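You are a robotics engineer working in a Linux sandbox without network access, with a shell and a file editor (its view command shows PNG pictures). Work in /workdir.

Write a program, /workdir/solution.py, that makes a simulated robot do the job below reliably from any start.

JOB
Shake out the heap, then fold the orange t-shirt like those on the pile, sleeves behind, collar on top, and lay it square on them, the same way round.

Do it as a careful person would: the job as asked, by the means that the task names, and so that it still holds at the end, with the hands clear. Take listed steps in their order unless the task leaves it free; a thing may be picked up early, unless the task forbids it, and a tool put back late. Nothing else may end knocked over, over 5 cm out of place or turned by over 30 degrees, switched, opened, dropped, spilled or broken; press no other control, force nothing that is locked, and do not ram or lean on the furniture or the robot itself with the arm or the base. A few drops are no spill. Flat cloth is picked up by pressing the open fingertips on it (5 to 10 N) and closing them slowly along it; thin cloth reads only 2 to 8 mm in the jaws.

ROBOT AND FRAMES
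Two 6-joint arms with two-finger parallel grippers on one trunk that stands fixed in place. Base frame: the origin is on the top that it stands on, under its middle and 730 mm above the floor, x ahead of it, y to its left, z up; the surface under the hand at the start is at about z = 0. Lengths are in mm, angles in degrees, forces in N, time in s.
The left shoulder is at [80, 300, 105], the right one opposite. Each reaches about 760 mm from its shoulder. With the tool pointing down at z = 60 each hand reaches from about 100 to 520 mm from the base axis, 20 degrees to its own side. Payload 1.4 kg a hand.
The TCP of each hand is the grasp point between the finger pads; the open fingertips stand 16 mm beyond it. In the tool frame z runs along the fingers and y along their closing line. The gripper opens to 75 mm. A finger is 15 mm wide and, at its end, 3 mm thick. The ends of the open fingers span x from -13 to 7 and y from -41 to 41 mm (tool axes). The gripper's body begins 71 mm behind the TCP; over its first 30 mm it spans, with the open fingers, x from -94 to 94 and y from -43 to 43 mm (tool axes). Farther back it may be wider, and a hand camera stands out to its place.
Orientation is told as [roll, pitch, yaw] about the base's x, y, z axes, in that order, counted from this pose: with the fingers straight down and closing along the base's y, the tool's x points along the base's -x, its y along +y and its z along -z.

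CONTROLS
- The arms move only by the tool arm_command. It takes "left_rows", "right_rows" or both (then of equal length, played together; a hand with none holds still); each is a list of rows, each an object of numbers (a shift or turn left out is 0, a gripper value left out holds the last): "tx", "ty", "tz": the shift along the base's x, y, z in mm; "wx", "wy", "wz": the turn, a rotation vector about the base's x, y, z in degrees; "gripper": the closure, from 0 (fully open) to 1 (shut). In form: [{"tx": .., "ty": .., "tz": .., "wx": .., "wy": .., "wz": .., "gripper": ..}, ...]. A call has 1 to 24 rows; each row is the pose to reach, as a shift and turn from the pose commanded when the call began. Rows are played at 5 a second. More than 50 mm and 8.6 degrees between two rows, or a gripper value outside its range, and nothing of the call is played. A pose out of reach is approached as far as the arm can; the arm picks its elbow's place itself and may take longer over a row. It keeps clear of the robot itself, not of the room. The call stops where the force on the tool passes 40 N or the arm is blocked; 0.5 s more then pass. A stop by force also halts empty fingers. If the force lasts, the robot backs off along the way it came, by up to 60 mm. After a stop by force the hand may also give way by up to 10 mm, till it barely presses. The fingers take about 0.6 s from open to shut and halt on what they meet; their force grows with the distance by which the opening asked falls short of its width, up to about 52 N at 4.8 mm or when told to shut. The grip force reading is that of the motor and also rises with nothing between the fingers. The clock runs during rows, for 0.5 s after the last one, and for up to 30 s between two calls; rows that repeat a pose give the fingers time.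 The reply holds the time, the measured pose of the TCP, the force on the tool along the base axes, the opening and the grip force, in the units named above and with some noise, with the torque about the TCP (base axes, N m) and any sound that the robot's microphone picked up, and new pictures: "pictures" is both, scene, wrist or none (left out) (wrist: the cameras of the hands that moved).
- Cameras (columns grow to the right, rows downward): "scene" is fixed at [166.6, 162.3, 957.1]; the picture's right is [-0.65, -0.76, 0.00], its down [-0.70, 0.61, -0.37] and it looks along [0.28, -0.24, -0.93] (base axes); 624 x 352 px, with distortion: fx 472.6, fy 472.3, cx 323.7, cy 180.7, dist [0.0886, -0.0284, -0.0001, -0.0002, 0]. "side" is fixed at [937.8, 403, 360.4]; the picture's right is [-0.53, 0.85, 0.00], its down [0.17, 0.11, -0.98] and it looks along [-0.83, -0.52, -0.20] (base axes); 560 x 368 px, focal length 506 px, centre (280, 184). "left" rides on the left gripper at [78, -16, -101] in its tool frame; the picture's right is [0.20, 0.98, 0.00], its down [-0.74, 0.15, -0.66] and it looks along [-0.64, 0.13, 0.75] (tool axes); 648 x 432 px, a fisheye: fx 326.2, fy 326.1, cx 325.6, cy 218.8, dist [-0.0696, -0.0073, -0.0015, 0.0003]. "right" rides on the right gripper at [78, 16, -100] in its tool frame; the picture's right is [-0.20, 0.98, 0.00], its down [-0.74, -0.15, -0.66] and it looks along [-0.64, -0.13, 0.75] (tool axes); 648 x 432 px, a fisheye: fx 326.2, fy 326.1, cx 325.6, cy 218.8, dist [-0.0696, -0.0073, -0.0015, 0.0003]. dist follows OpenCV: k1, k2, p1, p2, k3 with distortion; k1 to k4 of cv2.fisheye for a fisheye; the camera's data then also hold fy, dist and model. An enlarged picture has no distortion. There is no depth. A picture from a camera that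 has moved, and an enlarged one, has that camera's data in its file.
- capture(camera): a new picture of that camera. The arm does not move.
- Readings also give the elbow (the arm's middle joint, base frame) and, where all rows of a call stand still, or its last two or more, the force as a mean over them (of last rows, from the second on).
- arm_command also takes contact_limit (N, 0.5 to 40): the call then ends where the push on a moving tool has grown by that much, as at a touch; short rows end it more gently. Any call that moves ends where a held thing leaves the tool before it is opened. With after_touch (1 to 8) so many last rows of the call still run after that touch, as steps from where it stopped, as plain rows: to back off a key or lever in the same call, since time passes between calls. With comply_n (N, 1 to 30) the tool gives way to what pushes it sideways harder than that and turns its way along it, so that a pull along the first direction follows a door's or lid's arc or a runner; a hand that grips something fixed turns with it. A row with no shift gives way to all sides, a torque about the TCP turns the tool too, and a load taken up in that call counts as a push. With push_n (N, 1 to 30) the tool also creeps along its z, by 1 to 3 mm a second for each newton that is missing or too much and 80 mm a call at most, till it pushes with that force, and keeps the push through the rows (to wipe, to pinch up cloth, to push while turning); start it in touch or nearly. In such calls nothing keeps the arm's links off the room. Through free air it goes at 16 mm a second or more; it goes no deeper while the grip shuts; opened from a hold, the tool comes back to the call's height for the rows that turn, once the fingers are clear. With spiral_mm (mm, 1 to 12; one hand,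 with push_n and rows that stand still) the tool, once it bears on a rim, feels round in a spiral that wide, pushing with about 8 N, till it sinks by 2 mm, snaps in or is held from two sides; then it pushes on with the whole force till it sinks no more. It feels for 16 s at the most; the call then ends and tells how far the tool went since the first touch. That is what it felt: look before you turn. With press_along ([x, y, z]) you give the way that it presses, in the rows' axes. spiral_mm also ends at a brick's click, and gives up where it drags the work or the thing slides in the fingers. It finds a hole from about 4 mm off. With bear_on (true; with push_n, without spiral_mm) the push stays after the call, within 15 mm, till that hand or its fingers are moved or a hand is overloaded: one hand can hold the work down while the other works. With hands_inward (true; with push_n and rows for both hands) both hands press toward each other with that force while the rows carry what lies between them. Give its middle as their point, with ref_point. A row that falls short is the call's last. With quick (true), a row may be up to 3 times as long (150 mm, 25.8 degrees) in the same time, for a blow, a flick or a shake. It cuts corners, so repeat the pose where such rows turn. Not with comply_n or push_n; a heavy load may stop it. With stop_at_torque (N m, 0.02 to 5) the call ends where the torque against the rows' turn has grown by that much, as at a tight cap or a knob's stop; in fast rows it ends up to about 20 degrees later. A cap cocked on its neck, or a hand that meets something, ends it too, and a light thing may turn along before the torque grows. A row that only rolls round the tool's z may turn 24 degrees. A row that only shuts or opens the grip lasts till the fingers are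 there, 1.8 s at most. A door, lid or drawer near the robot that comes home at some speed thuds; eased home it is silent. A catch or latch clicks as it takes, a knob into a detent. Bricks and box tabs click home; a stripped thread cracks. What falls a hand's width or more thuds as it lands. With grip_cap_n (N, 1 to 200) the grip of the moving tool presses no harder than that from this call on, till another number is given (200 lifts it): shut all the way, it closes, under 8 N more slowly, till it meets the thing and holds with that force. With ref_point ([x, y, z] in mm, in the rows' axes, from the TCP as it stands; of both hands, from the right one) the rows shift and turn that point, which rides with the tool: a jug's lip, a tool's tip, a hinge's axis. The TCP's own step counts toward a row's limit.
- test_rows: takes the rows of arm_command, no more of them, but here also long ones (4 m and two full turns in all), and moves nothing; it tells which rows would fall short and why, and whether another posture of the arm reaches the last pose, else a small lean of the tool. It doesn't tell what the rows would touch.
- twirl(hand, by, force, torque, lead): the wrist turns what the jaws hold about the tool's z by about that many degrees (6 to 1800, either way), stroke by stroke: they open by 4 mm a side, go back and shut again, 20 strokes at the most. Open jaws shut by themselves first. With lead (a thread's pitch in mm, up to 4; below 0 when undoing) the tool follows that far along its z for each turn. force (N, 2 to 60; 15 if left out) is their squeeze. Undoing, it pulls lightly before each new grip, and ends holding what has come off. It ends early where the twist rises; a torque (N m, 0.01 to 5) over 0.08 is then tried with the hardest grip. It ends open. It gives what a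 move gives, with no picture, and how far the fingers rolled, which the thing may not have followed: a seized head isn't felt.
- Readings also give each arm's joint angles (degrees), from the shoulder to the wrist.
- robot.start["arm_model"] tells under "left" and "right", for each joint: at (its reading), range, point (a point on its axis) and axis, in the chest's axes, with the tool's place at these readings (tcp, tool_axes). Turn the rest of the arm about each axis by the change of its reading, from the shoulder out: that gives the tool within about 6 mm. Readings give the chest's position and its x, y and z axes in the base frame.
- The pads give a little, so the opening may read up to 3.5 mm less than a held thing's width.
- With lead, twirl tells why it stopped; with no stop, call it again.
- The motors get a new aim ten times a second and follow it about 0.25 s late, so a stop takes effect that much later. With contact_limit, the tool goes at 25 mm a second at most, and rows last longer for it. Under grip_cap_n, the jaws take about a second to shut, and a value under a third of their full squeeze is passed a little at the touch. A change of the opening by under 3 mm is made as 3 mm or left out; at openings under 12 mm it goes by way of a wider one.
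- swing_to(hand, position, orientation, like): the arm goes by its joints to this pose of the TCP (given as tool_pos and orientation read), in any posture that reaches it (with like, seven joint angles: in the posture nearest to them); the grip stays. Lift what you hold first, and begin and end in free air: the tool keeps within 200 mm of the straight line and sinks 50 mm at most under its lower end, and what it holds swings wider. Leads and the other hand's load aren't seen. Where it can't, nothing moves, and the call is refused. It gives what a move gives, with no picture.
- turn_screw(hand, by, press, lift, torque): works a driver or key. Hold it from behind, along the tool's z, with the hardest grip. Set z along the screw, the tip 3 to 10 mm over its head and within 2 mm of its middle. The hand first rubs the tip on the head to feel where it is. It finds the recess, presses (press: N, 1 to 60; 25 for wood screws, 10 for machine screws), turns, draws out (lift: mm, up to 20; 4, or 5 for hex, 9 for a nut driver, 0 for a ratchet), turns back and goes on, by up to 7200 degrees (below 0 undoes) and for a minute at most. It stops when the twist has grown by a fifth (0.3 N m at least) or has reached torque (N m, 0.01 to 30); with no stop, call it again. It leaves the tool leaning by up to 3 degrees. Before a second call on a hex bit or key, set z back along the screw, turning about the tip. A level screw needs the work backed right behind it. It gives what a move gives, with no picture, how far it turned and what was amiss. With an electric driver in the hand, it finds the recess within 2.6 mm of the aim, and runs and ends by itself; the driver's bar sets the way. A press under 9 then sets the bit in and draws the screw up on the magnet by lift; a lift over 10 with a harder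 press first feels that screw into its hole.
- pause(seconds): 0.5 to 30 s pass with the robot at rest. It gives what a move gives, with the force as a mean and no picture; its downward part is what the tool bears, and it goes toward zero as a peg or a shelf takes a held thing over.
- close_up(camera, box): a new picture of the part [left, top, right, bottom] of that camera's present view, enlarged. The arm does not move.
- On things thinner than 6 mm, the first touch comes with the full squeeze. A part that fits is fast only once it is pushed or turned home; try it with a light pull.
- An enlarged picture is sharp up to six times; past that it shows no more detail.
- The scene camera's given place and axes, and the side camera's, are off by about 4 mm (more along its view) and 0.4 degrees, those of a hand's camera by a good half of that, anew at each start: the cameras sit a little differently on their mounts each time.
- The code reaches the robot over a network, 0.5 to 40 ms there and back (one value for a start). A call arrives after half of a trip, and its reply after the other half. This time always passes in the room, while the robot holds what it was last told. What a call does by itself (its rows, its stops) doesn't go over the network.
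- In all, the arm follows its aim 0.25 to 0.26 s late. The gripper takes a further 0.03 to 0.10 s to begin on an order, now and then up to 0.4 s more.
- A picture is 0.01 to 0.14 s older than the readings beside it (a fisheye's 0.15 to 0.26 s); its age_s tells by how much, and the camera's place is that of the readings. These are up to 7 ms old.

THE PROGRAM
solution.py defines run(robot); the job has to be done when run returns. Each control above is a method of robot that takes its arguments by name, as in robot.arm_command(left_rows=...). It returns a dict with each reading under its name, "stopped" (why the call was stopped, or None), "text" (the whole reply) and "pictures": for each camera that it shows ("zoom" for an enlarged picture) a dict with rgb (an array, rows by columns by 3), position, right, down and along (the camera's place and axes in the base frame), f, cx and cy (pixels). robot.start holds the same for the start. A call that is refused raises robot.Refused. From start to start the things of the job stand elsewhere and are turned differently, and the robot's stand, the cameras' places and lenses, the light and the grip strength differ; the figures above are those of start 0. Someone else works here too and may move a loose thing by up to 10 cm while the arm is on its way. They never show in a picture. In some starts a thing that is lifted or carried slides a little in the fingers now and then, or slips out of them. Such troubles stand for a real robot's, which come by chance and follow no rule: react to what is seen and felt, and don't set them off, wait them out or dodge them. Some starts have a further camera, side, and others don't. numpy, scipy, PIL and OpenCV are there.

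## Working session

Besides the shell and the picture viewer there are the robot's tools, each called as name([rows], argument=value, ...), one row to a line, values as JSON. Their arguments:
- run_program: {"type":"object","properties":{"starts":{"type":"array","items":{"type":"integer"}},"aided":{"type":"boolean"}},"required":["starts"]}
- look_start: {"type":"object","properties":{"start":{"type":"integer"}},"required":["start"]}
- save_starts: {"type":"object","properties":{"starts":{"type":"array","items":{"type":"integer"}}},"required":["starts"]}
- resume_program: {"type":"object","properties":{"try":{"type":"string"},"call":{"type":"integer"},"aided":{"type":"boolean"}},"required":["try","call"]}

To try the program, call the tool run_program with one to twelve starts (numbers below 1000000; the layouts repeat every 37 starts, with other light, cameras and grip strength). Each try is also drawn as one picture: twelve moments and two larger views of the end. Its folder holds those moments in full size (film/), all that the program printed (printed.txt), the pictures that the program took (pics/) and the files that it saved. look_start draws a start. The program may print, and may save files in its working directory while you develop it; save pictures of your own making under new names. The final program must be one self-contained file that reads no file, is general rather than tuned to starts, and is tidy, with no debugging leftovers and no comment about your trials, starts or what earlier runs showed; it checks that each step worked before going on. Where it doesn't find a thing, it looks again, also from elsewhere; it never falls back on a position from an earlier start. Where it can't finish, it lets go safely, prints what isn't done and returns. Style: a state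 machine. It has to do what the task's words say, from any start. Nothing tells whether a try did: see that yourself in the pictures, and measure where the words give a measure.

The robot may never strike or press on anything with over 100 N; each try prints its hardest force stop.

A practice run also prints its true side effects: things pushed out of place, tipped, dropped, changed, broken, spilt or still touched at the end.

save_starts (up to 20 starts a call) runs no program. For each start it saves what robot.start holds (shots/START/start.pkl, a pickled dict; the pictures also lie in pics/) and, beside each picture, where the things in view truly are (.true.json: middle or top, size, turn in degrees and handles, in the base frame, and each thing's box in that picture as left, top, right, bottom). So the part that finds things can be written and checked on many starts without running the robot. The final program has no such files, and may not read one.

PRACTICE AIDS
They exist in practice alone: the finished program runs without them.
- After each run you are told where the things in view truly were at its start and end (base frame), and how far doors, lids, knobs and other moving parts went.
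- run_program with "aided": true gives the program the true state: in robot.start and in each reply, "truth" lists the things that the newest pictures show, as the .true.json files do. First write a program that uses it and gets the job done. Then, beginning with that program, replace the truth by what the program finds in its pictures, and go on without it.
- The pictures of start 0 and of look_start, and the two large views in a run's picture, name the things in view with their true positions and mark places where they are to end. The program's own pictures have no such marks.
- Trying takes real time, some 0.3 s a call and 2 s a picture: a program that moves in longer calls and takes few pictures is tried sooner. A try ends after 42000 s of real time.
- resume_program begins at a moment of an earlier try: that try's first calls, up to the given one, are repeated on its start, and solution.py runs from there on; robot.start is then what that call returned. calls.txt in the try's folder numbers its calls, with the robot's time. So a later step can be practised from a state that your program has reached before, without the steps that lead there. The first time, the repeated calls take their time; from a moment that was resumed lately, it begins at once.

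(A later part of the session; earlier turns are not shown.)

```bash
cd /workdir; cat dev/src/f_spread.py dev/src/g_shirt.py
```

```text
# ---------------------------------------------------------------- shaking out

SHAKE_HEIGHT, HANG_HEIGHT = 490.0, 425.0


@dataclass
class Lane:
    """A strip of table along which the hanging shirt is drawn toward the robot."""
    end: np.ndarray
    bearing: float
    run: float

    def place(self, hand, span, out, z):
        along = heading(self.bearing)
        return at_height(self.end + np.multiply.outer(out, along) + NOMINAL[hand].side * span / 2 * left_of(along), z)


def footprint(lengths, half_width, weight):
    """Where laid cloth will lie: how far out from the held edge, how far aside, and how much it matters."""
    return [[out, aside, weight] for out in lengths for aside in (-half_width, 0.0, half_width)]


LOOSE_SHAPE = np.array(footprint((0, 120, 250), 150.0, 1.0) + footprint([340], 60.0, 0.3))
FLAT_SHAPE = np.array(footprint((0, 70, 140, 355), 150.0, 1.5) + footprint([392], 60.0, 0.8)
                      + footprint((230, 300), 232.0, 1.2) + footprint([330], 195.0, 0.8))
EDGE_SHAPE = np.array(footprint([-15], 155.0, 4.0) + footprint((100, 200), 150.0, 0.5))


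def rate_edges(table, bearings, shape, step):
    """Places and bearings for a held edge, each with a cost for what the cloth would lie on."""
    ends = Grid([[90.0, -390.0], [330.0, 390.0]], 0.0, step).spots
    ends, bearings = np.repeat(ends, len(bearings), 0), np.tile(bearings, len(ends))
    spots = ends[:, None] + shape[:, :1] * heading(bearings)[:, None] + shape[:, 1:2] * heading(bearings + 90)[:, None]
    lack = np.maximum((45.0 - table.clearance) / 25.0, (20.0 - table.inland) / 25.0).clip(min=0.0)
    return ends, bearings, table.grid.sample(lack, spots) ** 2 @ shape[:, 2]


def find_lanes(table, span, shape):
    """Lanes, best first, for cloth of this shape that is held by this span."""
    ends, bearings, costs = rate_edges(table, np.linspace(-48.0, 48.0, 17), shape, 10.0)
    along, aside, runs = heading(bearings), heading(bearings + 90), np.full(len(ends), 450.0)
    for arm in NOMINAL.values():
        hand = ends + arm.side * span / 2 * aside
        offset = hand - arm.foot[:2]
        cramped = [150 - norm(offset), 135 - norm(hand), 45 - table.grid.sample(table.room, hand)]
        edge = ends[:, None] + np.linspace(-135, 135, 7)[:, None] * aside[:, None]
        for distance in (norm(edge - arm.foot[:2]).min(1), norm(edge).min(1)):
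            cramped += [150 - distance, 0.3 * (180 - distance)]
        costs += (np.maximum(cramped, 0.0) ** 2).sum(0) / 50.0
        reach = np.sqrt(np.maximum(665.0 ** 2 - (offset * aside).sum(1) ** 2, 0))
        runs = np.minimum(runs, reach - (offset * along).sum(1))
        shoulder = norm(ends + 360.0 * along + arm.side * 66.0 * aside - arm.foot[:2])
        costs += (np.maximum(shoulder - 560.0, 0.0) / 70.0) ** 2 + (np.maximum(shoulder - 635.0, 0.0) / 8.0) ** 2
    costs += ((450.0 - runs) / 25.0) ** 2 + (bearings / 60.0) ** 2
    for lane in table.awkward_lanes:
        costs += 5.0 * np.exp(-(norm(ends - lane.end) / 40.0) ** 2 - ((bearings - lane.bearing) / 12.0) ** 2)
    for _ in range(4):
        i = costs.argmin()
        yield Lane(ends[i], bearings[i], runs[i])
        costs[(norm(ends - ends[i]) < 25) & (np.abs(bearings - bearings[i]) < 20)] = np.inf


def lay_down(lane, hand, span):
    share = np.linspace(1.0, 0.0, 9)
    return lane.place(hand, span, lane.run * share, 10.0 + (HANG_HEIGHT - 10.0) * share ** 1.25)


def facing_of(points):
    """The bearing square to the line between the left hand's point and the right hand's."""
    return wrap(angle(points[0] - points[1]) - 90.0)


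def abreast(points, middles, facings, span, toe_in=0.0, **manner):
    """Strokes for both hands, which start at these points and then keep this span about a common way.

    The lines in which the hands close are turned toward each other by toe_in.
    """
    aside = at_height(np.reshape(span, (-1, 1)) / 2 * heading(facings + 90.0), 0.0)
    manner.setdefault("wipe", at_height(-22.0 * heading(facings[-1]), 2.0))
    return {hand: Stroke(np.vstack([point, (middles + side * aside)[1:]]), facings - side * toe_in, **manner)
            for hand, side, point in zip(HANDS, (1, -1), points)}


def plan_spread(hands, points, span, shape):
    """A plan to take the shirt at two points (left hand, right hand), lift it over a lane and lay it along it."""
    share, middle, apart = np.linspace(0.0, 1.0, 7), np.mean(points, 0)[:2], norm(points[0] - points[1])
    for lane in find_lanes(hands.table, span, shape):
        lift = at_height(between([middle, lane.place("left", 0.0, 0.6 * lane.run, 0.0)[:2]], share),
                         between([points[:, 2].max() + 70.0, SHAKE_HEIGHT], share ** 0.7))
        middles = np.vstack([at_height(middle, 0.0), lift, lay_down(lane, "left", 0.0)])
        facings = np.pad(between([facing_of(points), lane.bearing], share), (1, 9), "edge")
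        spans = np.r_[apart, apart - 16.0 * share, [span] * 9]
        plan = hands.plan(abreast(points, middles, facings, spans))
        if plan:
            return plan, lane
    return None


def plan_swap(hands, points):
    """A plan to lay the held edge down with one end behind the other, so that the hands can change places."""
    ends, bearings, costs = rate_edges(hands.table, [-90.0, -80.0, -70.0, 70.0, 80.0, 90.0], EDGE_SHAPE, 15.0)
    span, middle = min(norm(points[0] - points[1]), 260.0), np.mean(points, 0)[:2]
    for i in np.argsort(costs + (norm(ends - [310.0, 0.0]) / 40.0) ** 2)[:60:3]:
        along = heading(bearings[i])
        keys = [[*middle, 70.0, facing_of(points)], [*ends[i] + 110.0 * along + [60.0, 0.0], 450.0, bearings[i] / 2],
                [*ends[i] + 170.0 * along, 220.0, bearings[i]], [*ends[i], 10.0, bearings[i]]]
        way = np.vstack([[*middle, 0.0, facing_of(points)], dense(keys, 5)])
        eased = np.interp(np.arange(len(way)), [0, 2], [1.0, 0.0])
        plan = hands.plan(abreast(points, way[:, :3], way[:, 3], span + eased * (norm(points[0] - points[1]) - span)))
        if plan and plan_spread(hands, at_height([plan[h].stroke.way[-1] for h in HANDS[::-1]], 0.0), span, FLAT_SHAPE):
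            return plan, Lane(ends[i], bearings[i], 250.0)
    return None


def spread(hands, plan, lane, span, sweep=False):
    """Lift the pinched shirt, draw it taut or to this span, shake it and lay it down."""
    def aloft(width, moves, pace):
        ways = {hand: [lane.place(hand, width, 0.6 * lane.run + out, SHAKE_HEIGHT + up) for out, up in moves] for hand in HANDS}
        onward = hands.plan_onward(ways, lane.bearing, lets_go=False)
        for i in range(len(moves) if onward else 0):
            hands.advance(onward, slice(3 + i, 4 + i), pace)
        return onward

    hands.advance(plan, slice(3, 4), STEADY)
    hands.advance(plan, slice(4, 10), 70.0)
    while True:
        hands.check_hold(plan)
        width = norm(hands.tip("left") - hands.tip("right"))
        pull = (hands.rig.lag("left") - hands.rig.lag("right"))[:2] @ heading(lane.bearing + 90.0)
        if pull > 24.0 or width > span - 1.0 or not aloft(min(width + 36.0, span), [(0, 0)], STEADY):
            break
    width -= 1.5 * max(pull - 16.0, 0.0)
    aloft(width, [(-50, -80), (40, 0), (-50, -80), (40, 0)], FLICK)
    if sweep:
        aloft(width, [(-120, -30), (-120, -110), (-60, -200), (30, -290), (130, -330), (130, -200), (110, -30)], 70.0)
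    for shift, narrowing in itertools.product((0.0, 30.0, 60.0), (0.0, 30.0)):
        moved = replace(lane, end=lane.end + shift * heading(lane.bearing), run=lane.run - 1.5 * shift)
        ways = {hand: lay_down(moved, hand, width - narrowing) for hand in HANDS}
        if onward := hands.plan_onward(ways, lane.bearing, wipe=plan["left"].stroke.wipe):
            plan = onward
            break
    hands.advance(plan, slice(-12, -11), 70.0)
    hands.advance(plan, slice(-11, -3), STEADY)
    hands.check_hold(plan)
    hands.let_go(plan)


def swings(hand, start, end):
    """Ways between two points round a hand's own foot: a wide one, and one that passes inside the mast."""
    foot = NOMINAL[hand].foot[:2]
    ends = np.array([start[:2], end[:2]]) - foot
    for radius in (norm(ends).mean(), 175.0):
        radii = between([norm(ends[0]), radius, radius, norm(ends[1])], np.linspace(0, 3, 9))
        places = foot + radii[:, None] * heading(np.linspace(*angle(ends), 9))
        yield at_height(places, np.linspace(start[2], end[2], 9))[1:-1]


def plan_fetch(hands, hand, point, lane):
    """A plan to lift the shirt by one point and draw it across the lane, where both hands reach it."""
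    foot, middle = NOMINAL[hand].foot[:2], min(0.45 * lane.run, 170.0)
    aloft = foot + unit(point[:2] - foot) * np.clip(norm(point[:2] - foot), 210.0, 450.0)
    raised = np.linspace(point, at_height(aloft, HANG_HEIGHT), 7)
    laid = np.linspace(lane.place(hand, -200.0, middle, SHAKE_HEIGHT), lane.place(hand, 300.0, middle, 25.0), 7)
    for swing in swings(hand, raised[-1], laid[0]):
        way = np.vstack([raised, swing, laid])
        over_table = hands.table.grid.sample(hands.table.inland, way).min() > 20.0
        if plan := over_table and hands.plan({hand: Stroke(way, NOMINAL[hand].bearing(way) + 90.0)}):
            return plan
    return None


# ---------------------------------------------------------------- the shirt as seen

def mirrored(half):
    """A line that runs from the right side to the left, given by its left half."""
    half = np.array(half, float)
    return np.vstack([half[:0:-1] * [1.0, -1.0], half])


class Pattern:
    """A stretch of outline, with the cloth on its left, as points on and beside it and their depths in the cloth."""

    def __init__(self, corners, margin=3.0):
        lengths = np.r_[0.0, np.cumsum(norm(np.diff(corners, axis=0)))]
        line = between(corners, np.interp(np.linspace(0, lengths[-1], 60), lengths, np.arange(len(corners))))
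        inward = left_of(unit(np.gradient(line, axis=0)))
        self.points = np.vstack([line - margin * inward, line + 3.0 * inward])
        self.depths = np.repeat([-margin, 3.0], len(line))
        self.turn_step = np.degrees(1.0 / norm(line).mean())


# The flat shirt, counted from the middle of its hem toward the collar.
LENGTH, HALF_WIDTH, WAIST, ARMPIT = 405.0, 152.0, 185.0, 225.0
HALF_STRIP = 80.0       # how far from the middle the sides are folded in
CHEST_LENGTH = 142.0    # from the lower edge of the printed dot to the back of the collar
HOLD = 110.0            # how far from its fold the folded shirt is held
HEM_END = Pattern(mirrored([[0, 0], [0, HALF_WIDTH - 3], [130, HALF_WIDTH]])[::-1], 20.0)
COLLAR_END = Pattern(mirrored([[0, 0], [2, 30], [13, 53], [-1, 78]]))


class Sight:
    """The outline of the largest thing in a mask of a mosaic."""

    def __init__(self, mosaic, mask):
        self.mosaic, self.grid = mosaic, mosaic.grid
        self.outline = self.grid.outline(opened(closed(mask, 3), 1))
        if self.outline is None or len(self.outline) < 120:
            raise Lost("a shirt is not where it was")
        self.mask = self.grid.fill(self.outline)
        self.depth = depth_in(self.mask, self.grid.step)
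        self.points = self.grid.points[self.mask]
        self.area = len(self.points) * self.grid.step ** 2
        in_view = depth_in(np.pad(self.mosaic.seen[1:-1, 1:-1], 1), self.grid.step)
        self.whole = (self.grid.sample(in_view, self.outline) < 4.0).sum() < 30

    def within(self, tip, radius=36.0):
        """A place for a pinch: the middle of the cloth near a point of the outline."""
        return self.points[norm(self.points - tip) < radius].mean(0)

    def tips(self):
        return cv2.approxPolyDP(cv2.convexHull(self.outline.astype(np.float32)), 22.0, True)[:, 0].astype(float)

    def nearest(self, point):
        return self.outline[norm(self.outline - point).argmin()]

    def tip_near(self, point, outward):
        return self.outline[(self.outline @ unit(outward) - 0.5 * norm(self.outline - point)).argmax()]

    def reach(self, frame, asides):
        """How far ahead the cloth reaches in a frame, at each of these distances aside; NaN where there is none."""
        u, v = frame.local(self.outline).T
        return np.array([max(u[np.abs(v - aside) < 3.0], default=np.nan) for aside in asides])

    def midline(self, guess, low, high):
        """The frame along the middle of the cloth within a stretch of a guessed frame."""
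        stations = np.linspace(low, high, 12)
        middles = (self.reach(guess.turned(90.0), -stations) - self.reach(guess.turned(-90.0), stations)) / 2
        slope, aside = np.polyfit(stations, np.nan_to_num(middles), 1)
        return Frame(guess.place([0.0, aside]), guess.bearing + np.degrees(np.arctan(slope)))

    def find(self, pattern, near=None, slack=np.inf):
        """The frame in which a pattern fits the outline best, and the misfit.

        Near a given frame, straying from it by the slack counts like a mm of misfit.
        """
        def misfits(poses):
            spots = poses[..., None, :2] + pattern.points @ turn(2, -poses[..., 2])[..., :2, :2]
            return np.sqrt(np.minimum((self.grid.sample(self.depth, spots) - pattern.depths) ** 2, 900.0).mean(-1))

        def costs(poses):
            return np.hypot(misfits(poses), norm(poses - [*near.origin, near.bearing]) / slack if near else 0.0)

        if near:
            origins, bearings = Grid(near.origin, 54.0, 6.0).spots, near.bearing + np.arange(-24, 25, 6)
        else:
            origins, bearings = self.outline[::5], np.arange(0.0, 360.0, 6.0)
        poses = np.c_[np.repeat(origins, len(bearings), 0), np.tile(bearings, len(origins))]
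        poses = poses[np.argsort(costs(poses))[:24]]
        moves = np.array(list(itertools.product((0, -1, 1, -2, 2), repeat=3))) * [1.0, 1.0, pattern.turn_step]
        for step in (3.0, 2.0, 1.0, 0.5):
            poses = poses + step * moves[costs(poses[:, None] + step * moves).argmin(1)]
        best = poses[costs(poses).argmin()]
        return Frame(best[:2], wrap(best[2])), misfits(best)

    def printed(self):
        """A mask of the light print on the shirt's front: a dot with lettering under it."""
        tint, inner = self.mosaic.tint, self.depth > 8.0
        return inner & (tint[..., 1] > np.median(tint[inner][:, 1]) + 0.35) & ~is_orange(tint - [0.04, 0.0, 0.0])

    def shows_print(self):
        return self.printed().sum() > 100

    def dot(self):
        return self.grid.points[opened(self.printed() & (blueness(self.mosaic.tint) < -0.35), 2)]

    def collar_shortfall(self, frame):
        """By how much the collar, to which a frame leads, falls short of its place beyond the printed dot."""
        if len(self.dot()) < 40:
            return CHEST_LENGTH
        collar = np.median(np.nan_to_num(self.reach(frame, [-25.0, 0.0, 25.0])))
        return CHEST_LENGTH - collar + np.percentile(frame.local(self.dot())[:, 0], 5)

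    def creasing(self, zone):
        """How dark the darkest furrows in a zone of the plain cloth are, in the middling view."""
        zone, darkness = zone & (self.depth > 14.0) & (depth_in(self.printed(), self.grid.step) < -8.0), []
        for tint, detail in zip(self.mosaic.tints, self.mosaic.details):
            seen = zone & (detail > 0) & (depth_in(is_orange(tint - [0.04, 0.0, 0.0]), self.grid.step) > 8.0)
            if seen.sum() > 0.6 * zone.sum():
                light = cv2.GaussianBlur(tint[..., 0].astype(np.float32), (0, 0), 1.0)
                darkness.append(np.percentile(cv2.morphologyEx(light, cv2.MORPH_BLACKHAT, disc(7))[seen], 99))
        return np.median(darkness or 0.0)


def look_at_shirt(eyes, around, z=3.0, colour=is_orange):
    """Look at the place around these points, and further where the shirt goes on beyond what was seen."""
    around, views, count = np.asarray(around, float)[:, :2], [], 3
    for _ in range(3):
        grid = Grid(around, 30.0, 50.0)
        near = depth_in(grid.fill(cv2.convexHull(around.astype(np.float32))[:, 0]), grid.step) > -30
        views += eyes.look(grid.points[near], count, z)
        mosaic = Mosaic(eyes, views, Grid(around, 150.0, 2.0), z)
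        sight = Sight(mosaic, mosaic.mask(colour))
        if sight.whole:
            break
        around, count = sight.outline + 40.0 * unit(sight.outline - sight.points.mean(0)), 2
    return sight


@dataclass
class Body:
    """The outstretched shirt: its frame leads from the middle of the hem to the middle of the collar."""
    sight: Sight
    frame: Frame
    length: float
    collar_misfit: float

    def outermost(self, side, low, high):
        """The point of the outline farthest out on a side (1 left, -1 right) within a stretch, in the body's frame."""
        local = self.frame.local(self.sight.outline)
        return local[np.where((local[:, 0] > low) & (local[:, 0] < high), side * local[:, 1], -np.inf).argmax()]

    def edges(self, side):
        """How far the cloth reaches to a side, at places from the hem up to the shoulder."""
        return np.array([side * self.outermost(side, u - 4, u + 4)[1] for u in np.linspace(30, self.length - 45, 14)])

    def cuffs(self, low=ARMPIT):
        return np.array([self.outermost(side, low, np.inf) for side in (1, -1)])

    def sleeve_reach(self):
        """How far the shorter of the sleeves stands out from the trunk."""
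        return np.abs(self.cuffs()[:, 1]).min() - HALF_WIDTH

    def is_stretched(self):
        return self.collar_misfit < 9.0 and -42.0 < self.length - LENGTH < 32.0

    def is_strip(self):
        left, right = self.edges(1), self.edges(-1)
        even = (left + right).max() < 206.0 and (left + right)[5:9].mean() > 135.0
        return even and np.abs(left - right)[-6:].mean() < 28.0 and self.is_stretched()


def trace_body(sight, guess):
    """The body near a guessed frame, whether its sides are folded in or not."""
    collar, misfit = sight.find(COLLAR_END, guess.ahead(np.nan_to_num(sight.reach(guess, [0.0])[0])), 5.0)
    frame = guess
    for _ in range(2):
        u, v = frame.local(sight.points).T
        hem = np.percentile(u[np.abs(v - np.median(v)) < 60.0], 1) - 4.0
        band = v[(u > hem + 20.0) & (u < hem + 50.0)]
        edges = np.array([np.percentile(band, 99) + 2.0, 2.0 - np.percentile(band, 1)])
        excess = edges - np.where(edges > (HALF_WIDTH + HALF_STRIP) / 2, HALF_WIDTH, HALF_STRIP)
        origin = frame.place([hem, (excess[0] - excess[1]) / 2])
        frame = Frame(origin, angle(collar.origin - origin))
    return Body(sight, frame, norm(collar.origin - frame.origin), misfit)


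@dataclass
class Packet:
    """The folded shirt on the table: its frame leads from the middle of the fold to the collar."""
    sight: Sight
    frame: Frame
    length: float
    width: float
    flanks: np.ndarray      # how far the cloth reaches to the frame's right and left where the hands will hold it

    def shortfall(self):
        """How much length is missing where the collar stands up or lies turned back."""
        return self.sight.collar_shortfall(self.frame)

    def is_sound(self):
        square = self.sight.area > 0.8 * self.length * self.width
        return square and 194.0 < self.length < 254.0 and 160.0 < self.width < 215.0 and self.shortfall() < 25.0


def trace_packet(sight, guess):
    """The packet near a guessed frame."""
    frame = sight.midline(guess, *np.percentile(guess.local(sight.points)[:, 0], [12, 70]))
    low, high = np.percentile(frame.local(sight.points), [0.2, 99.8], axis=0) + [[-1.0], [1.0]]
    frame = Frame(frame.place([low[0], (low[1] + high[1]) / 2]), frame.bearing)
    flanks = np.ravel([sight.reach(frame.ahead(HOLD).turned(deg), [0.0]) for deg in (-90.0, 90.0)])
    return Packet(sight, frame, *(high - low), flanks)


# ---------------------------------------------------------------- the pile

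# A folded shirt, counted from its middle; the frame leads from the collar to the fold.
PILE_RIM = PILE_TOP - 11.0
FOLDED_HALF = np.array([114.0, 94.0])
FOLDED = Pattern(mirrored([[107, 0], [105, 83], [-89, 90], [-103, 60], [-112, 50], [-102, 25], [-99, 0]]))
COLLAR_EDGE = 2
NECK_OPENING = Grid([[-85.0, -30.0], [-40.0, 30.0]], 0.0, 5.0).points
CORNERS = np.array([[1.0, 1.0], [1.0, -1.0], [-1.0, -1.0], [-1.0, 1.0]])


def find_pile(eyes, around):
    """The frame of the pile's top shirt. Its collar shows in the outline, and by being darker than the chest."""
    sight = look_at_shirt(eyes, around, PILE_RIM, is_blue)
    middle, _, bearing = cv2.minAreaRect(sight.outline.astype(np.float32))

    def doubt(fit):
        neck, chest = (sight.grid.sample(sight.mosaic.tint, fit[0].place(k * NECK_OPENING)).mean() for k in (1, -1))
        return fit[1] + 5.0 * (neck - chest)

    pile, misfit = min((sight.find(FOLDED, Frame(np.array(middle), bearing + a)) for a in (0, 90, 180, 270)), key=doubt)
    if misfit > 7.0:
        raise Setback("the pile is not in plain sight")
    return pile


def follow_pile(mosaic, pile):
    """Where the pile has gone, if its top shirt shows outside its place from under the orange one; else None."""
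    blue = mosaic.mask(is_blue)
    if opened(blue & (np.abs(pile.local(mosaic.grid.points)) > FOLDED_HALF + 14.0).any(-1), 2).sum() < 150:
        return None
    evidence = 1.0 * blue - (mosaic.seen & ~blue & ~mosaic.mask(is_orange))
    spots = pile.place(Grid(CORNERS * FOLDED_HALF, -6.0, 6.0).spots)
    shifts = Grid([0.0, 0.0], 120.0, 5.0).spots
    scores = mosaic.grid.sample(evidence, spots + shifts[:, None]).mean(1) - norm(shifts) / 5000.0
    return Frame(pile.origin + shifts[scores.argmax()], pile.bearing)


class Stacked:
    """The shirt on the pile, measured in the pile's frame. Its edges are counted round from the fold."""

    def __init__(self, sight, pile):
        self.sight, self.pile = sight, pile
        frames = [pile.turned(90.0 * i) for i in range(4)]
        middles = np.array([frame.local(sight.points.mean(0))[1:] for frame in frames])
        asides = middles + np.outer([56.0, 70.0, 56.0, 70.0], np.linspace(-1.0, 1.0, 11))
        reaches = np.nan_to_num([sight.reach(frame, row) for frame, row in zip(frames, asides)])
        outermost = np.array([frame.local(sight.outline)[:, 0].max() for frame in frames])
        self.asides, self.edges = asides, reaches.copy()
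        self.edges[COLLAR_EDGE] += outermost[COLLAR_EDGE] - reaches[COLLAR_EDGE].mean() - 3.0
        self.overhang = outermost - np.tile(FOLDED_HALF, 2)
        self.oversize = self.overhang[:2] + self.overhang[2:]
        self.bulges = outermost - np.percentile(reaches, 65, axis=1)
        self.skew = np.degrees(np.mean((reaches[:, 0] - reaches[:, -1]) / np.ptp(asides, axis=1)))
        self.fill = sight.area / np.prod(outermost[:2] + outermost[2:])
        self.creasing = sight.creasing(pile.local(sight.grid.points)[..., 0] > 62.0 - outermost[COLLAR_EDGE])
        self.collar_shortfall = sight.collar_shortfall(frames[COLLAR_EDGE])
        collar, self.collar_misfit = sight.find(COLLAR_END, frames[COLLAR_EDGE].ahead(100.0))
        neck = (collar.origin + 2.0 * sight.dot().mean(0)) / 3.0 if len(sight.dot()) else collar.origin
        self.collar_aside = pile.local(neck)[1] - (outermost[1] - outermost[3]) / 2

    def lacks(self):
        """How far the points of each edge have to be drawn out. Some of the missing width unrolls by itself."""
        widths = self.edges + np.roll(self.edges, 2, 0)[:, ::-1]
        return widths / 2 - self.edges + 0.25 * np.maximum(2.0 * np.tile(FOLDED_HALF, 2)[:, None] - widths, 0.0)

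    def pull(self, edge):
        """How far to draw an edge out, and by which point in its frame: nearer to the end that lacks more."""
        asides, lacks = self.asides[edge], self.lacks()[edge]
        slope = np.polyfit(asides, lacks, 1)[0]
        offset = np.clip(slope * 6000.0 / max(lacks.mean(), 15.0), -50.0, 50.0)
        aside = asides.mean() + offset
        return lacks.mean() + slope * offset, np.array([np.interp(aside, asides, self.edges[edge]), aside])

    def is_folded(self):
        return self.sight.shows_print() and self.oversize.max() < 50.0 and self.lacks().mean(1).max() < 85.0

    def flaw(self):
        """The worst departure from a neat shirt that lies square on the pile, as a share of what is allowed."""
        lengths = np.abs([*self.overhang, *self.oversize, self.collar_aside, max(self.collar_shortfall, 0.0)]) / 25.0
        return max(*lengths, *self.bulges / [15.0, 15.0, 22.0, 15.0], abs(self.skew) / 9.0, (1.0 - self.fill) / 0.2,
                   self.collar_misfit / 8.0, self.creasing / 0.24)


def inspect_pile(eyes, pile):
    """Look down on each edge of the pile, and take the shirt's outline there from that view."""
    corners, outward = pile.place(CORNERS * FOLDED_HALF), heading(pile.bearing + np.arange(0.0, 360.0, 90.0))
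    z = PILE_TOP + 8.0
    views = [eyes.look_down(np.linspace(corners[1 - i], corners[-i], 5), outward[i], z) for i in range(4)]
    mosaic = Mosaic(eyes, views, Grid(corners, 150.0, 2.0), z)
    beyond = (mosaic.grid.points - pile.origin) @ outward.T - np.tile(FOLDED_HALF, 2)
    nearest = (np.moveaxis(beyond, -1, 0) - 1000.0 * (mosaic.details == 0)).argmax(0)
    return Stacked(Sight(mosaic, np.choose(nearest, is_orange(mosaic.tints)) & mosaic.seen), pile)
```

```bash
cd /workdir; cat dev/src/h_fold.py dev/src/j_job.py; ls -la dev/src dev/src_v11 solution.py
```

```text
# ---------------------------------------------------------------- folding

def arc(start, end, height):
    phase = np.linspace(0.0, np.pi, 9)
    share = 0.35 * (1.0 - np.cos(phase)) + 0.3 * phase / np.pi
    return between([start, end], share) + np.outer(height * np.sin(phase), UP)


def next_tuck(body):
    """The point to fold in next, in the body's frame: both sides at the hem, then the sleeves."""
    for stretch, side in itertools.product(((42.0, 50.0), (ARMPIT, np.inf)), (1, -1)):
        tip = body.outermost(side, *stretch)
        if side * tip[1] > HALF_STRIP + 32.0:
            return tip
    return None


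def plan_tuck(hands, body, tip):
    """A plan to turn a point of the edge over the fold line."""
    side, strokes = np.sign(tip[1]), []
    inward = -side * heading(body.frame.bearing + 90.0)
    for inset in np.arange(10.0, 60.0, 8.0) + 4.0 * min(hands.misses, 2):
        start, radius = body.frame.place(tip) + inset * inward, abs(tip[1]) - inset - HALF_STRIP
        end = body.frame.place([tip[0] + 14.0 * (tip[0] > ARMPIT), side * (HALF_STRIP - radius + 2.0)])
        if hands.table.grid.sample(hands.table.room, start - 20.0 * inward) > -4.0:
            stroke = Stroke(arc(at_height(start, 2.0), at_height(end, 15.0), max(0.8 * radius, 15.0)), angle(inward),
                            opening=40.0, wipe=at_height(20.0 * inward, 0.0))
            strokes += [replace(stroke, leeway=30.0, slant=np.linspace(15.0 * (not hands.misses), -25.0, 9)), stroke]
    return hands.plan_either(*strokes[:4])


def upright(frame, profile):
    """A way in the upright plane along a frame, given as how far ahead and how high its points are."""
    return at_height(frame.place(np.multiply(profile, [1.0, 0.0])), np.transpose(profile)[1])


def plan_double(hands, body):
    """A plan to take the strip by its shoulders and lay them on the hem, which turns it face up.

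    The hands first rise steeply, which draws the hem away from the robot, and part a little to keep the collar taut.
    """
    frame, along = body.frame, heading(body.frame.bearing)
    travel = np.interp(norm(frame.origin), [290.0, 400.0], [340.0, 316.0])     # of the collar
    for inset, span in itertools.product((14.0, 28.0, 42.0, 56.0, 76.0), (128.0, 144.0)):
        start = body.sight.reach(frame, [56.0, -56.0]).min() - inset - 5.0 * min(hands.misses, 2)
        end = 2.0 * body.length - start - travel
        points = at_height(frame.place([[start, span / 2], [start, -span / 2]]), 3.0)
        top = 190.0 - inset
        way = upright(frame, [[start, 3], [start - 5, 0.35 * top], [start - 10, 0.7 * top], [start - 20, top],
                              [0.7 * start + 0.3 * end, top + 5], [0.4 * start + 0.6 * end, 0.9 * top],
                              [end + 60, 0.68 * top], [end + 20, 0.4 * top], [end, 26]])
        strokes = abreast(points, way, np.full(9, frame.bearing), np.interp(range(9), [0, 2], [span, span + 16.0]),
                          toe_in=165.0, leeway=45.0, slant=np.interp(range(9), [3, 7], [0.0, -28.0]), strictness=3.0,
                          opening=46.0)
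        for side, stroke in zip((1, -1), strokes.values()):
            stroke.wipe = at_height(10.0 * side * left_of(along) - 42.0 * along, 6.0)
        if plan := hands.table.grid.sample(hands.table.inland, points).min() > 22.0 and hands.plan(strokes):
            return plan
    return None


def plan_brush(hands, packet, height):
    """A plan to stroke over the chest toward the collar, which lays the collar out flat."""
    way = upright(packet.frame, [[65, height], [120, height], [175, height], [225, height + 12.0]])
    return hands.plan_either(*(Stroke(way[:count], packet.frame.bearing + 90.0, 15.0, bank=-20.0, opening=JAWS)
                               for count in (4, 3)))


# ---------------------------------------------------------------- stacking

LANDING = 3     # the points at the end of a way to the pile that lead down onto it


def plan_carry(hands, packet, pile):
    """A plan for both hands to take the packet by its sides, through all layers, and lay it on the pile.

    The hands land moving ahead, so that the collar end trails.
    """
    points = at_height(packet.frame.place(np.c_[[HOLD, HOLD], (packet.flanks - 26.0) * [-1.0, 1.0]]), 3.0)
    raised = upright(Frame(points.mean(0)[:2], facing_of(points)), [[0, 3], [10, 35], [30, 75], [45, 120]])
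    laid = upright(pile.ahead(packet.length / 2 + 7.0 - HOLD), [[-55, 135], [-38, 107], [-16, 80], [0, 62]])
    way = np.vstack([raised, np.linspace(at_height(raised[-1], laid[0, 2]), laid[0], 5)[1:-1], laid])
    facings = np.interp(range(len(way)), [3, 7], [facing_of(points), pile.bearing])
    strokes = abreast(points, way, facings, norm(points[0] - points[1]), toe_in=90.0, leeway=5.0, strictness=30.0,
                      opening=66.0, press=8.0)
    for side, stroke in zip((1, -1), strokes.values()):
        stroke.bank = side * np.interp(range(len(way)), [0, 4], [-10.0, 15.0])
        stroke.wipe = at_height(-30.0 * heading(stroke.across[-1]), 0.0)
    for slants in sorted(itertools.product((6.0, 22.0, 38.0), repeat=2), key=sum):
        plan = hands.plan({hand: replace(strokes[hand], slant=slant) for hand, slant in zip(HANDS, slants)})
        if plan and cost_of(plan) < 45.0:
            return plan
    return None


def plan_ferry(hands, packet, pile):
    """A plan for one hand to take the packet by a ridge along its middle and swing it round its foot to the pile."""
    hand, hold, plans = min(HANDS, key=lambda h: norm(pile.origin - NOMINAL[h].foot[:2])), HOLD + 6.0, []
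    raised = upright(packet.frame.ahead(hold), [[0, 3], [0, 40], [0, 90], [0, 140], [0, 190]])
    laid = upright(pile.ahead(packet.length / 2 - 3.0 - hold), [[0, 200], [0, 195], [0, 190], [0, 185]])
    for swing, rounds in itertools.product(swings(hand, raised[-1], laid[0]), (0.0, 360.0)):
        way = np.vstack([raised, swing, laid])
        turning = (pile.bearing + 180.0 - packet.frame.bearing) % 360.0 - rounds
        across = packet.frame.bearing + 90.0 + np.interp(np.arange(len(way)), [4, 12], [0.0, turning])
        if norm(way[:, :2]).min() > 125.0:
            plans.append(hands.plan({hand: Stroke(way, across, 5.0, strictness=40.0, opening=70.0, press=10.0)}))
    return cheapest(plan for plan in plans if plan and cost_of(plan) < 60.0)


def plan_slide(hands, packet, pile, plan_onward):
    """A plan to slide the packet, under open fingers, to the nearest place from which there is such a plan onward."""
    middle, share = packet.frame.ahead(HOLD), np.linspace(0.0, 1.0, 6)
    moves = np.array(list(itertools.product(*[np.arange(-150.0, 151.0, 50.0)] * 2, np.arange(-60.0, 61.0, 30.0))))
    goals = [Frame(middle.origin + move[:2], middle.bearing + move[2]) for move in moves[np.argsort(norm(moves))[1:]]]
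    spots = Grid(CORNERS * FOLDED_HALF, 0.0, 37.0).spots
    for goal in [g for g in goals if hands.table.grid.sample(hands.table.room, g.place(spots)).min() > 25.0][:60]:
        if plan_onward(hands, replace(packet, frame=goal.ahead(-HOLD)), pile):
            way = at_height(between([middle.origin, goal.origin], share), 4.0)
            across = between([middle.bearing, goal.bearing], share) + 90.0
            if plan := hands.plan_either(Stroke(way, across, strictness=20.0, opening=JAWS)):
                return plan
    return None


def plan_relay(hands, stacked, edge):
    """A plan to lift an edge of the shirt on the pile until its creases hang out, and to lay it in its place.

    The last bit of the way is left to the wipe of the opened fingers.
    """
    frame, height = stacked.pile.turned(90.0 * edge), 100.0 if edge % 2 else 70.0
    lack, start = stacked.pull(edge)
    sideways = np.clip((stacked.overhang[edge - 1] - stacked.overhang[edge - 3]) / 2, -10.0, 10.0)
    shifts = np.outer([0.0, 0.0, 1.0, 1.0, 1.0, 1.0], [lack - 14.0, sideways])
    sag = np.outer([0.0, 0.06, 0.45, 0.18, 0.05, 0.0], [height, 0.0])
    way = at_height(frame.place(start + shifts - sag), PILE_TOP + height * np.array([0.03, 0.5, 1.0, 0.65, 0.35, 0.15]))
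    stroke = Stroke(way, frame.bearing, 5.0, np.interp(range(6), [2, 4], [-6.0, -26.0]), strictness=10.0,
                    opening=60.0, press=8.0, wipe=at_height(36.0 * heading(frame.bearing), 0.0))
    return hands.plan_either(stroke, replace(stroke, leeway=30.0), replace(stroke, leeway=30.0, wipe=0.3 * stroke.wipe))


# ---------------------------------------------------------------- the job

HEM_SPAN = 283.0


class State(Enum):
    SURVEY = "the things have not been found"
    SHAKE_OUT = "the shirt is not shaken out flat"
    FOLD_SIDES = "the shirt's sides are not folded in"
    FOLD_IN_HALF = "the shirt is not folded in half"
    SMOOTH = "the collar does not lie flat"
    STACK = "the shirt is not on the pile"
    SQUARE_UP = "the shirt does not lie neatly on the pile"
    LEFT_UNTIDY = "the shirt is folded and on the pile, but not neatly"
    DONE = "nothing is left to do"


# How often each state may be gone through.
PATIENCE = {State.SURVEY: 9, State.SHAKE_OUT: 70, State.FOLD_SIDES: 70, State.FOLD_IN_HALF: 14, State.SMOOTH: 30,
            State.STACK: 14, State.SQUARE_UP: 60}


class Hold(Enum):
    """What the shirt was held by when it was last laid down."""
    NONE, TIPS, HEM, HEM_TO_SWAP = range(4)


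class Job:
    """The state machine. Each state looks at what the last one left, acts at most once and names the next state."""

    def __init__(self, robot):
        self.rig, self.table = Rig(robot), Table()
        self.eyes, self.hands = Eyes(self.rig), Hands(self.rig, self.table)
        self.visits = dict.fromkeys(State, 0)
        self.around = None          # points round the place where the shirt should be
        self.sight = None           # the last look, if nothing has been touched since
        self.pile = self.body = self.fold = None
        self.hold, self.lane, self.held_ends = Hold.NONE, None, None
        self.hem_holds = self.flat_lays = self.tucks = self.brushes = self.relays = 0    # in a row
        self.rounds = 0

    # The states

    def survey(self):
        views = []
        for hand in HANDS:
            views += self.eyes.survey(hand, jitter=2.0 * (self.visits[State.SURVEY] - 1))
            if calibrate(self.rig, hand, views) < 8:
                raise Setback("a camera does not find the robot's feet")
        self.eyes.learn_colours(views)
        mosaic = self.table.chart(self.eyes, views)
        shirt, pile = (self.table.grid.outline((mosaic.share(colour) > 0.6) & (self.table.inland > 0))
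                       for colour in (is_orange, is_blue))
        if shirt is None:
            raise Setback("the shirt is not in sight")
        self.around, self.sight = shirt, None
        if not (self.pile and self.covers_pile(shirt)):
            if pile is None:
                raise Setback("the pile is not in sight")
            self.pile = find_pile(self.eyes, pile)
        return State.SHAKE_OUT

    def shake_out(self):
        sight = self.look()
        if self.table.has_changed(sight) and self.visits[State.SURVEY] < 4:
            return State.SURVEY
        if self.hold is Hold.HEM_TO_SWAP and self.spread_by_hem(self.held_corners(sight)[::-1]):
            return State.SHAKE_OUT
        if hem := self.find_hem(sight):
            self.body, self.tucks = trace_body(sight, sight.midline(hem, 30.0, 190.0)), 0
            if self.ready_to_fold():
                return State.FOLD_SIDES
            by_hem = self.hem_holds < (4 if self.body.sleeve_reach() > 24.0 else 2)
            if self.turn_face_down(sight, hem) if by_hem else self.spread_by_sleeves():
                return State.SHAKE_OUT
        if not self.spread_by_tips(sight, self.tip_pairs(sight)):
            self.fetch(sight)
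        return State.SHAKE_OUT

    def fold_sides(self):
        self.body = trace_body(self.look(5.0), self.body.frame)
        if not self.body.is_stretched() or self.tucks > 8:
            return State.SHAKE_OUT
        tip = next_tuck(self.body)
        if tip is None:
            return State.FOLD_IN_HALF
        plan = plan_tuck(self.hands, self.body, tip)
        self.hold, self.hem_holds, self.flat_lays = Hold.NONE, 0, 0
        if not plan:
            return State.SHAKE_OUT
        self.tucks += 1
        self.make(plan, GENTLE)
        return State.FOLD_SIDES

    def fold_in_half(self):
        self.body = trace_body(self.look(5.0), self.body.frame)
        plan = self.body.is_strip() and plan_double(self.hands, self.body)
        if not plan:
            return State.SHAKE_OUT
        self.make(plan, CARRYING)
        self.expect_packet(self.body.frame.ahead(WAIST + 60.0).turned(180.0))
        self.brushes = 0
        return State.SMOOTH

    def smooth(self):
        packet = trace_packet(self.look(10.0), self.fold)
        self.fold = packet.frame
        ruffled = self.brushes < (3 if packet.shortfall() > 16.0 else 1) and packet.sight.shows_print()
        if plan := ruffled and plan_brush(self.hands, packet, 22.0 - 4.0 * self.brushes):
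            self.sight, self.brushes = None, self.brushes + 1
            self.hands.brush(plan)
            return State.SMOOTH
        return State.STACK

    def stack(self):
        packet = trace_packet(self.look(10.0), self.fold)
        if self.covers_pile(packet.sight.points):
            return State.SQUARE_UP
        if not packet.is_sound():
            return State.SHAKE_OUT
        self.look_at_pile()
        for planner in (plan_carry, plan_ferry) if self.pile.origin[0] > 220.0 else (plan_ferry,):
            if plan := planner(self.hands, packet, self.pile):
                self.around = np.vstack([self.around, self.pile.place(CORNERS * FOLDED_HALF)])
                self.rounds, self.relays = self.rounds + 1, 0
                self.make(plan, CARRYING, LANDING)
                return State.SQUARE_UP
            if plan := plan_slide(self.hands, packet, self.pile, planner):
                stroke, self.sight = next(iter(plan.values())).stroke, None
                self.hands.brush(plan)
                self.expect_packet(Frame(stroke.way[-1, :2], stroke.across[-1] - 90.0).ahead(-HOLD))
                return State.SMOOTH
        self.table.awkward_lanes.append(self.lane)
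        return State.SHAKE_OUT

    def square_up(self):
        stacked = inspect_pile(self.eyes, self.pile)
        self.around = stacked.sight.outline
        if moved := follow_pile(stacked.sight.mosaic, self.pile):
            self.pile = moved
        if moved or not stacked.is_folded():
            return State.SHAKE_OUT
        pulls = {edge: stacked.pull(edge)[0] for edge in range(4) if edge != COLLAR_EDGE}
        for edge in sorted(pulls, key=pulls.get, reverse=True):
            helpful = stacked.flaw() > 0.8 + 0.03 * self.relays and pulls[edge] > 6.0 and self.relays < 6
            if plan := helpful and plan_relay(self.hands, stacked, edge):
                self.relays += 1
                self.make(plan, CREEP)
                return State.SQUARE_UP
        if stacked.flaw() < min(0.9 + 0.04 * self.rounds, 1.0):
            return State.DONE
        can_redo = all(self.visits[state] < 0.8 * limit for state, limit in PATIENCE.items())
        return State.SHAKE_OUT if can_redo else State.LEFT_UNTIDY

    # Their parts

    def expect_packet(self, fold):
        self.fold, self.around = fold, fold.ahead(FOLDED_HALF[0]).place(CORNERS * FOLDED_HALF)

    def covers_pile(self, points):
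        return (np.abs(self.pile.local(points)) < FOLDED_HALF + 10.0).all(1).any()

    def look_at_pile(self):
        before, self.pile = self.pile, find_pile(self.eyes, self.pile.place(CORNERS * FOLDED_HALF))
        if norm(self.pile.origin - before.origin) > 30.0:
            self.survey()

    def look(self, z=3.0):
        self.sight = self.sight or look_at_shirt(self.eyes, self.around, z)
        self.around = self.sight.outline
        return self.sight

    def make(self, plan, pace, landing=0):
        self.sight = None
        self.hands.pinch(plan)
        self.hands.carry(plan, pace, landing)

    def find_hem(self, sight):
        """The hem's frame or None. It is expected where it was held or hung lowest; elsewhere it has to fit better."""
        searches = [(None, 7.0)]
        if self.hold in (Hold.HEM, Hold.TIPS):
            held = Frame(self.held_ends.mean(0), self.lane.bearing)
            searches.insert(0, (held if self.hold is Hold.HEM else held.ahead(300.0).turned(180.0), 10.5))
        for near, tolerance in searches:
            hem, misfit = sight.find(HEM_END, near)
            if misfit < tolerance:
                return hem
        return None

    def ready_to_fold(self):
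        body = self.body
        trunk = body.frame.place(Grid([[20.0, -125.0], [body.length - 50.0, 125.0]], 0.0, 10.0).points)
        flat = body.is_stretched() and body.sight.grid.sample(body.sight.depth, trunk).min() > -8.0
        if not flat or body.collar_misfit > 7.0 or body.sight.shows_print():
            return False
        self.flat_lays += 1
        if body.sleeve_reach() < 24.0 / self.flat_lays or body.length < LENGTH - 8.0 - 8.0 * self.flat_lays:
            return False
        clear = self.table.grid.sample(self.table.room, trunk).min() > 0.0
        tucks = (plan_tuck(self.hands, body, cuff) for cuff in body.cuffs())
        if clear and plan_double(self.hands, body) and all(tucks):
            return True
        if self.hold is Hold.HEM:
            self.table.awkward_lanes.append(self.lane)
        return False

    def pinch_place(self, sight, tip, radius=36.0):
        """A place for a pinch near a point of the outline, with the height of what bears it; NaN if that is unsure."""
        point = sight.within(tip, radius)
        on_pile = np.clip(self.pile.local(point), 22.0 - FOLDED_HALF, FOLDED_HALF - 22.0)
        if norm(self.pile.place(on_pile) - point) < 30.0:
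            return at_height(self.pile.place(on_pile), PILE_TOP)
        distances = norm(sight.points - point) + 1000.0 * (self.table.grid.sample(self.table.room, sight.points) < 12.0)
        return at_height(sight.points[distances.argmin()], 0.0 if distances.min() < 45.0 else np.nan)

    def held_corners(self, sight):
        outward = unit(self.held_ends - self.held_ends.mean(0)) - 0.6 * heading(self.lane.bearing)
        return np.array([self.pinch_place(sight, sight.tip_near(*pair), 32.0) for pair in zip(self.held_ends, outward)])

    def tip_pairs(self, sight):
        """What hung lowest with each point held before, and then the pairs of tips that lie farthest apart."""
        pairs = sorted(itertools.combinations(sight.tips(), 2), key=lambda pair: -norm(pair[0] - pair[1]))
        if self.hold is not Hold.TIPS:
            return pairs
        lowest = sight.outline[(sight.outline @ heading(self.lane.bearing)).argmax()]
        return [(lowest, sight.tip_near(end, end - sight.points.mean(0))) for end in self.held_ends] + pairs

    def lay(self, hold, plan, lane, newer_first=HANDS):
        self.sight, self.lane = None, lane
        self.hands.pinch(plan)
        self.hold = Hold.NONE
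        self.around = [lane.place(hand, 460.0, out, 0.0)[:2] for hand in HANDS for out in (0.0, 390.0)]
        if hold is Hold.HEM_TO_SWAP:
            self.hands.carry(plan, 60.0)
        else:
            spread(self.hands, plan, lane, HEM_SPAN if hold is Hold.HEM else 520.0, hold is Hold.HEM)
        self.hold, self.held_ends = hold, np.array([self.hands.tip(hand)[:2] for hand in newer_first])

    def turn_face_down(self, sight, hem):
        """Hold the hem so that the shirt comes to lie face down, or else prepare that hold."""
        corners = np.array([self.pinch_place(sight, sight.nearest(hem.place([-5.0, side * 160.0])), 32.0)
                            for side in ((-1, 1) if sight.shows_print() else (1, -1))])
        if self.spread_by_hem(corners):
            return True
        if not sight.shows_print() and self.body.length < LENGTH - 45.0:
            return self.spread_by_hem(corners[::-1])
        if found := plan_swap(self.hands, corners[::-1]):
            self.hem_holds = 0
            self.lay(Hold.HEM_TO_SWAP, *found)
        return bool(found)

    def spread_by_hem(self, corners):
        if found := self.hands.misses < 3 and plan_spread(self.hands, corners, HEM_SPAN, FLAT_SHAPE):
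            self.lay(Hold.HEM, *found)
            self.hem_holds += 1
        return bool(found)

    def spread_by_sleeves(self):
        return self.spread_by_tips(self.body.sight, [self.body.frame.place(self.body.cuffs(ARMPIT + 50.0))])

    def spread_by_tips(self, sight, pairs):
        for pair in pairs[self.hands.misses // 2:][:10]:
            points = np.array([self.pinch_place(sight, tip) for tip in pair])
            order = min((1, -1), key=lambda o: abs(facing_of(points[::o])))
            apart = norm(points[0] - points[1])
            if found := apart > 110.0 and plan_spread(self.hands, points[::order], max(380.0, apart), LOOSE_SHAPE):
                self.hem_holds = 0
                self.lay(Hold.TIPS, *found, HANDS[::order])
                return True
        return False

    def fetch(self, sight):
        lane = next(find_lanes(self.table, 380.0, LOOSE_SHAPE))
        for tip in self.rig.random.permutation(sight.outline)[:20]:
            point = self.pinch_place(sight, tip, 50.0)
            hand = min(HANDS, key=lambda h: abs(norm(point[:2] - NOMINAL[h].foot[:2]) - 300.0))
            if plan := plan_fetch(self.hands, hand, point, lane):
                self.hold = Hold.NONE
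                self.around = np.vstack([self.around, plan[hand].stroke.way[-7:, :2]])
                self.make(plan, 70.0)
                return
        raise Setback("the shirt is out of reach")

    def run(self):
        steps = {State.SURVEY: self.survey, State.SHAKE_OUT: self.shake_out, State.FOLD_SIDES: self.fold_sides,
                 State.FOLD_IN_HALF: self.fold_in_half, State.SMOOTH: self.smooth, State.STACK: self.stack,
                 State.SQUARE_UP: self.square_up}
        state = State.SURVEY
        while self.visits[state] < PATIENCE.get(state, 0):
            self.visits[state] += 1
            try:
                state = steps[state]()
                self.hands.misses = 0
            except Setback as setback:
                print(f"Looking again, because {setback}.")
                self.sight = None
                with suppress(Setback):
                    self.hands.set_down()
                self.hands.misses += 1
                state = State.SURVEY if isinstance(setback, Lost) else state
        with suppress(Setback):
            self.rig.park()
        if state is not State.DONE:
            print(f"Not done: {state.value}.")


def run(robot):
    Job(robot).run()
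-rw-r--r-- 1 agent agent 103154 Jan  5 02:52 solution.py

dev/src:
total 120
drwxr-xr-x  2 agent agent  4096 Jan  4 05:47 .
drwxr-xr-x 14 agent agent  4096 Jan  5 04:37 ..
-rw-r--r--  1 agent agent  8703 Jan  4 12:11 a_kin.py
-rw-r--r--  1 agent agent  7803 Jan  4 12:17 b_cam.py
-rw-r--r--  1 agent agent  8206 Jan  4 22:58 c_rig.py
-rw-r--r--  1 agent agent  8050 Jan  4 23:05 d_look.py
-rw-r--r--  1 agent agent 13165 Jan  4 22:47 e_hold.py
-rw-r--r--  1 agent agent  9249 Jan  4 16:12 f_spread.py
-rw-r--r--  1 agent agent 16036 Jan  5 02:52 g_shirt.py
-rw-r--r--  1 agent agent  8420 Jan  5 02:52 h_fold.py
-rw-r--r--  1 agent agent 14394 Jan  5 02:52 j_job.py

dev/src_v11:
total 116
drwxr-xr-x  2 agent agent  4096 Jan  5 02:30 .
drwxr-xr-x 14 agent agent  4096 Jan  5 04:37 ..
-rw-r--r--  1 agent agent  8703 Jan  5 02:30 a_kin.py
-rw-r--r--  1 agent agent  7803 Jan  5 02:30 b_cam.py
-rw-r--r--  1 agent agent  8206 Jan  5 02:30 c_rig.py
-rw-r--r--  1 agent agent  8050 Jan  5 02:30 d_look.py
-rw-r--r--  1 agent agent 13165 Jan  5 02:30 e_hold.py
-rw-r--r--  1 agent agent  9249 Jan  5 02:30 f_spread.py
-rw-r--r--  1 agent agent 14285 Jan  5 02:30 g_shirt.py
-rw-r--r--  1 agent agent  7160 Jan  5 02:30 h_fold.py
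-rw-r--r--  1 agent agent 13674 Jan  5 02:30 j_job.py
```

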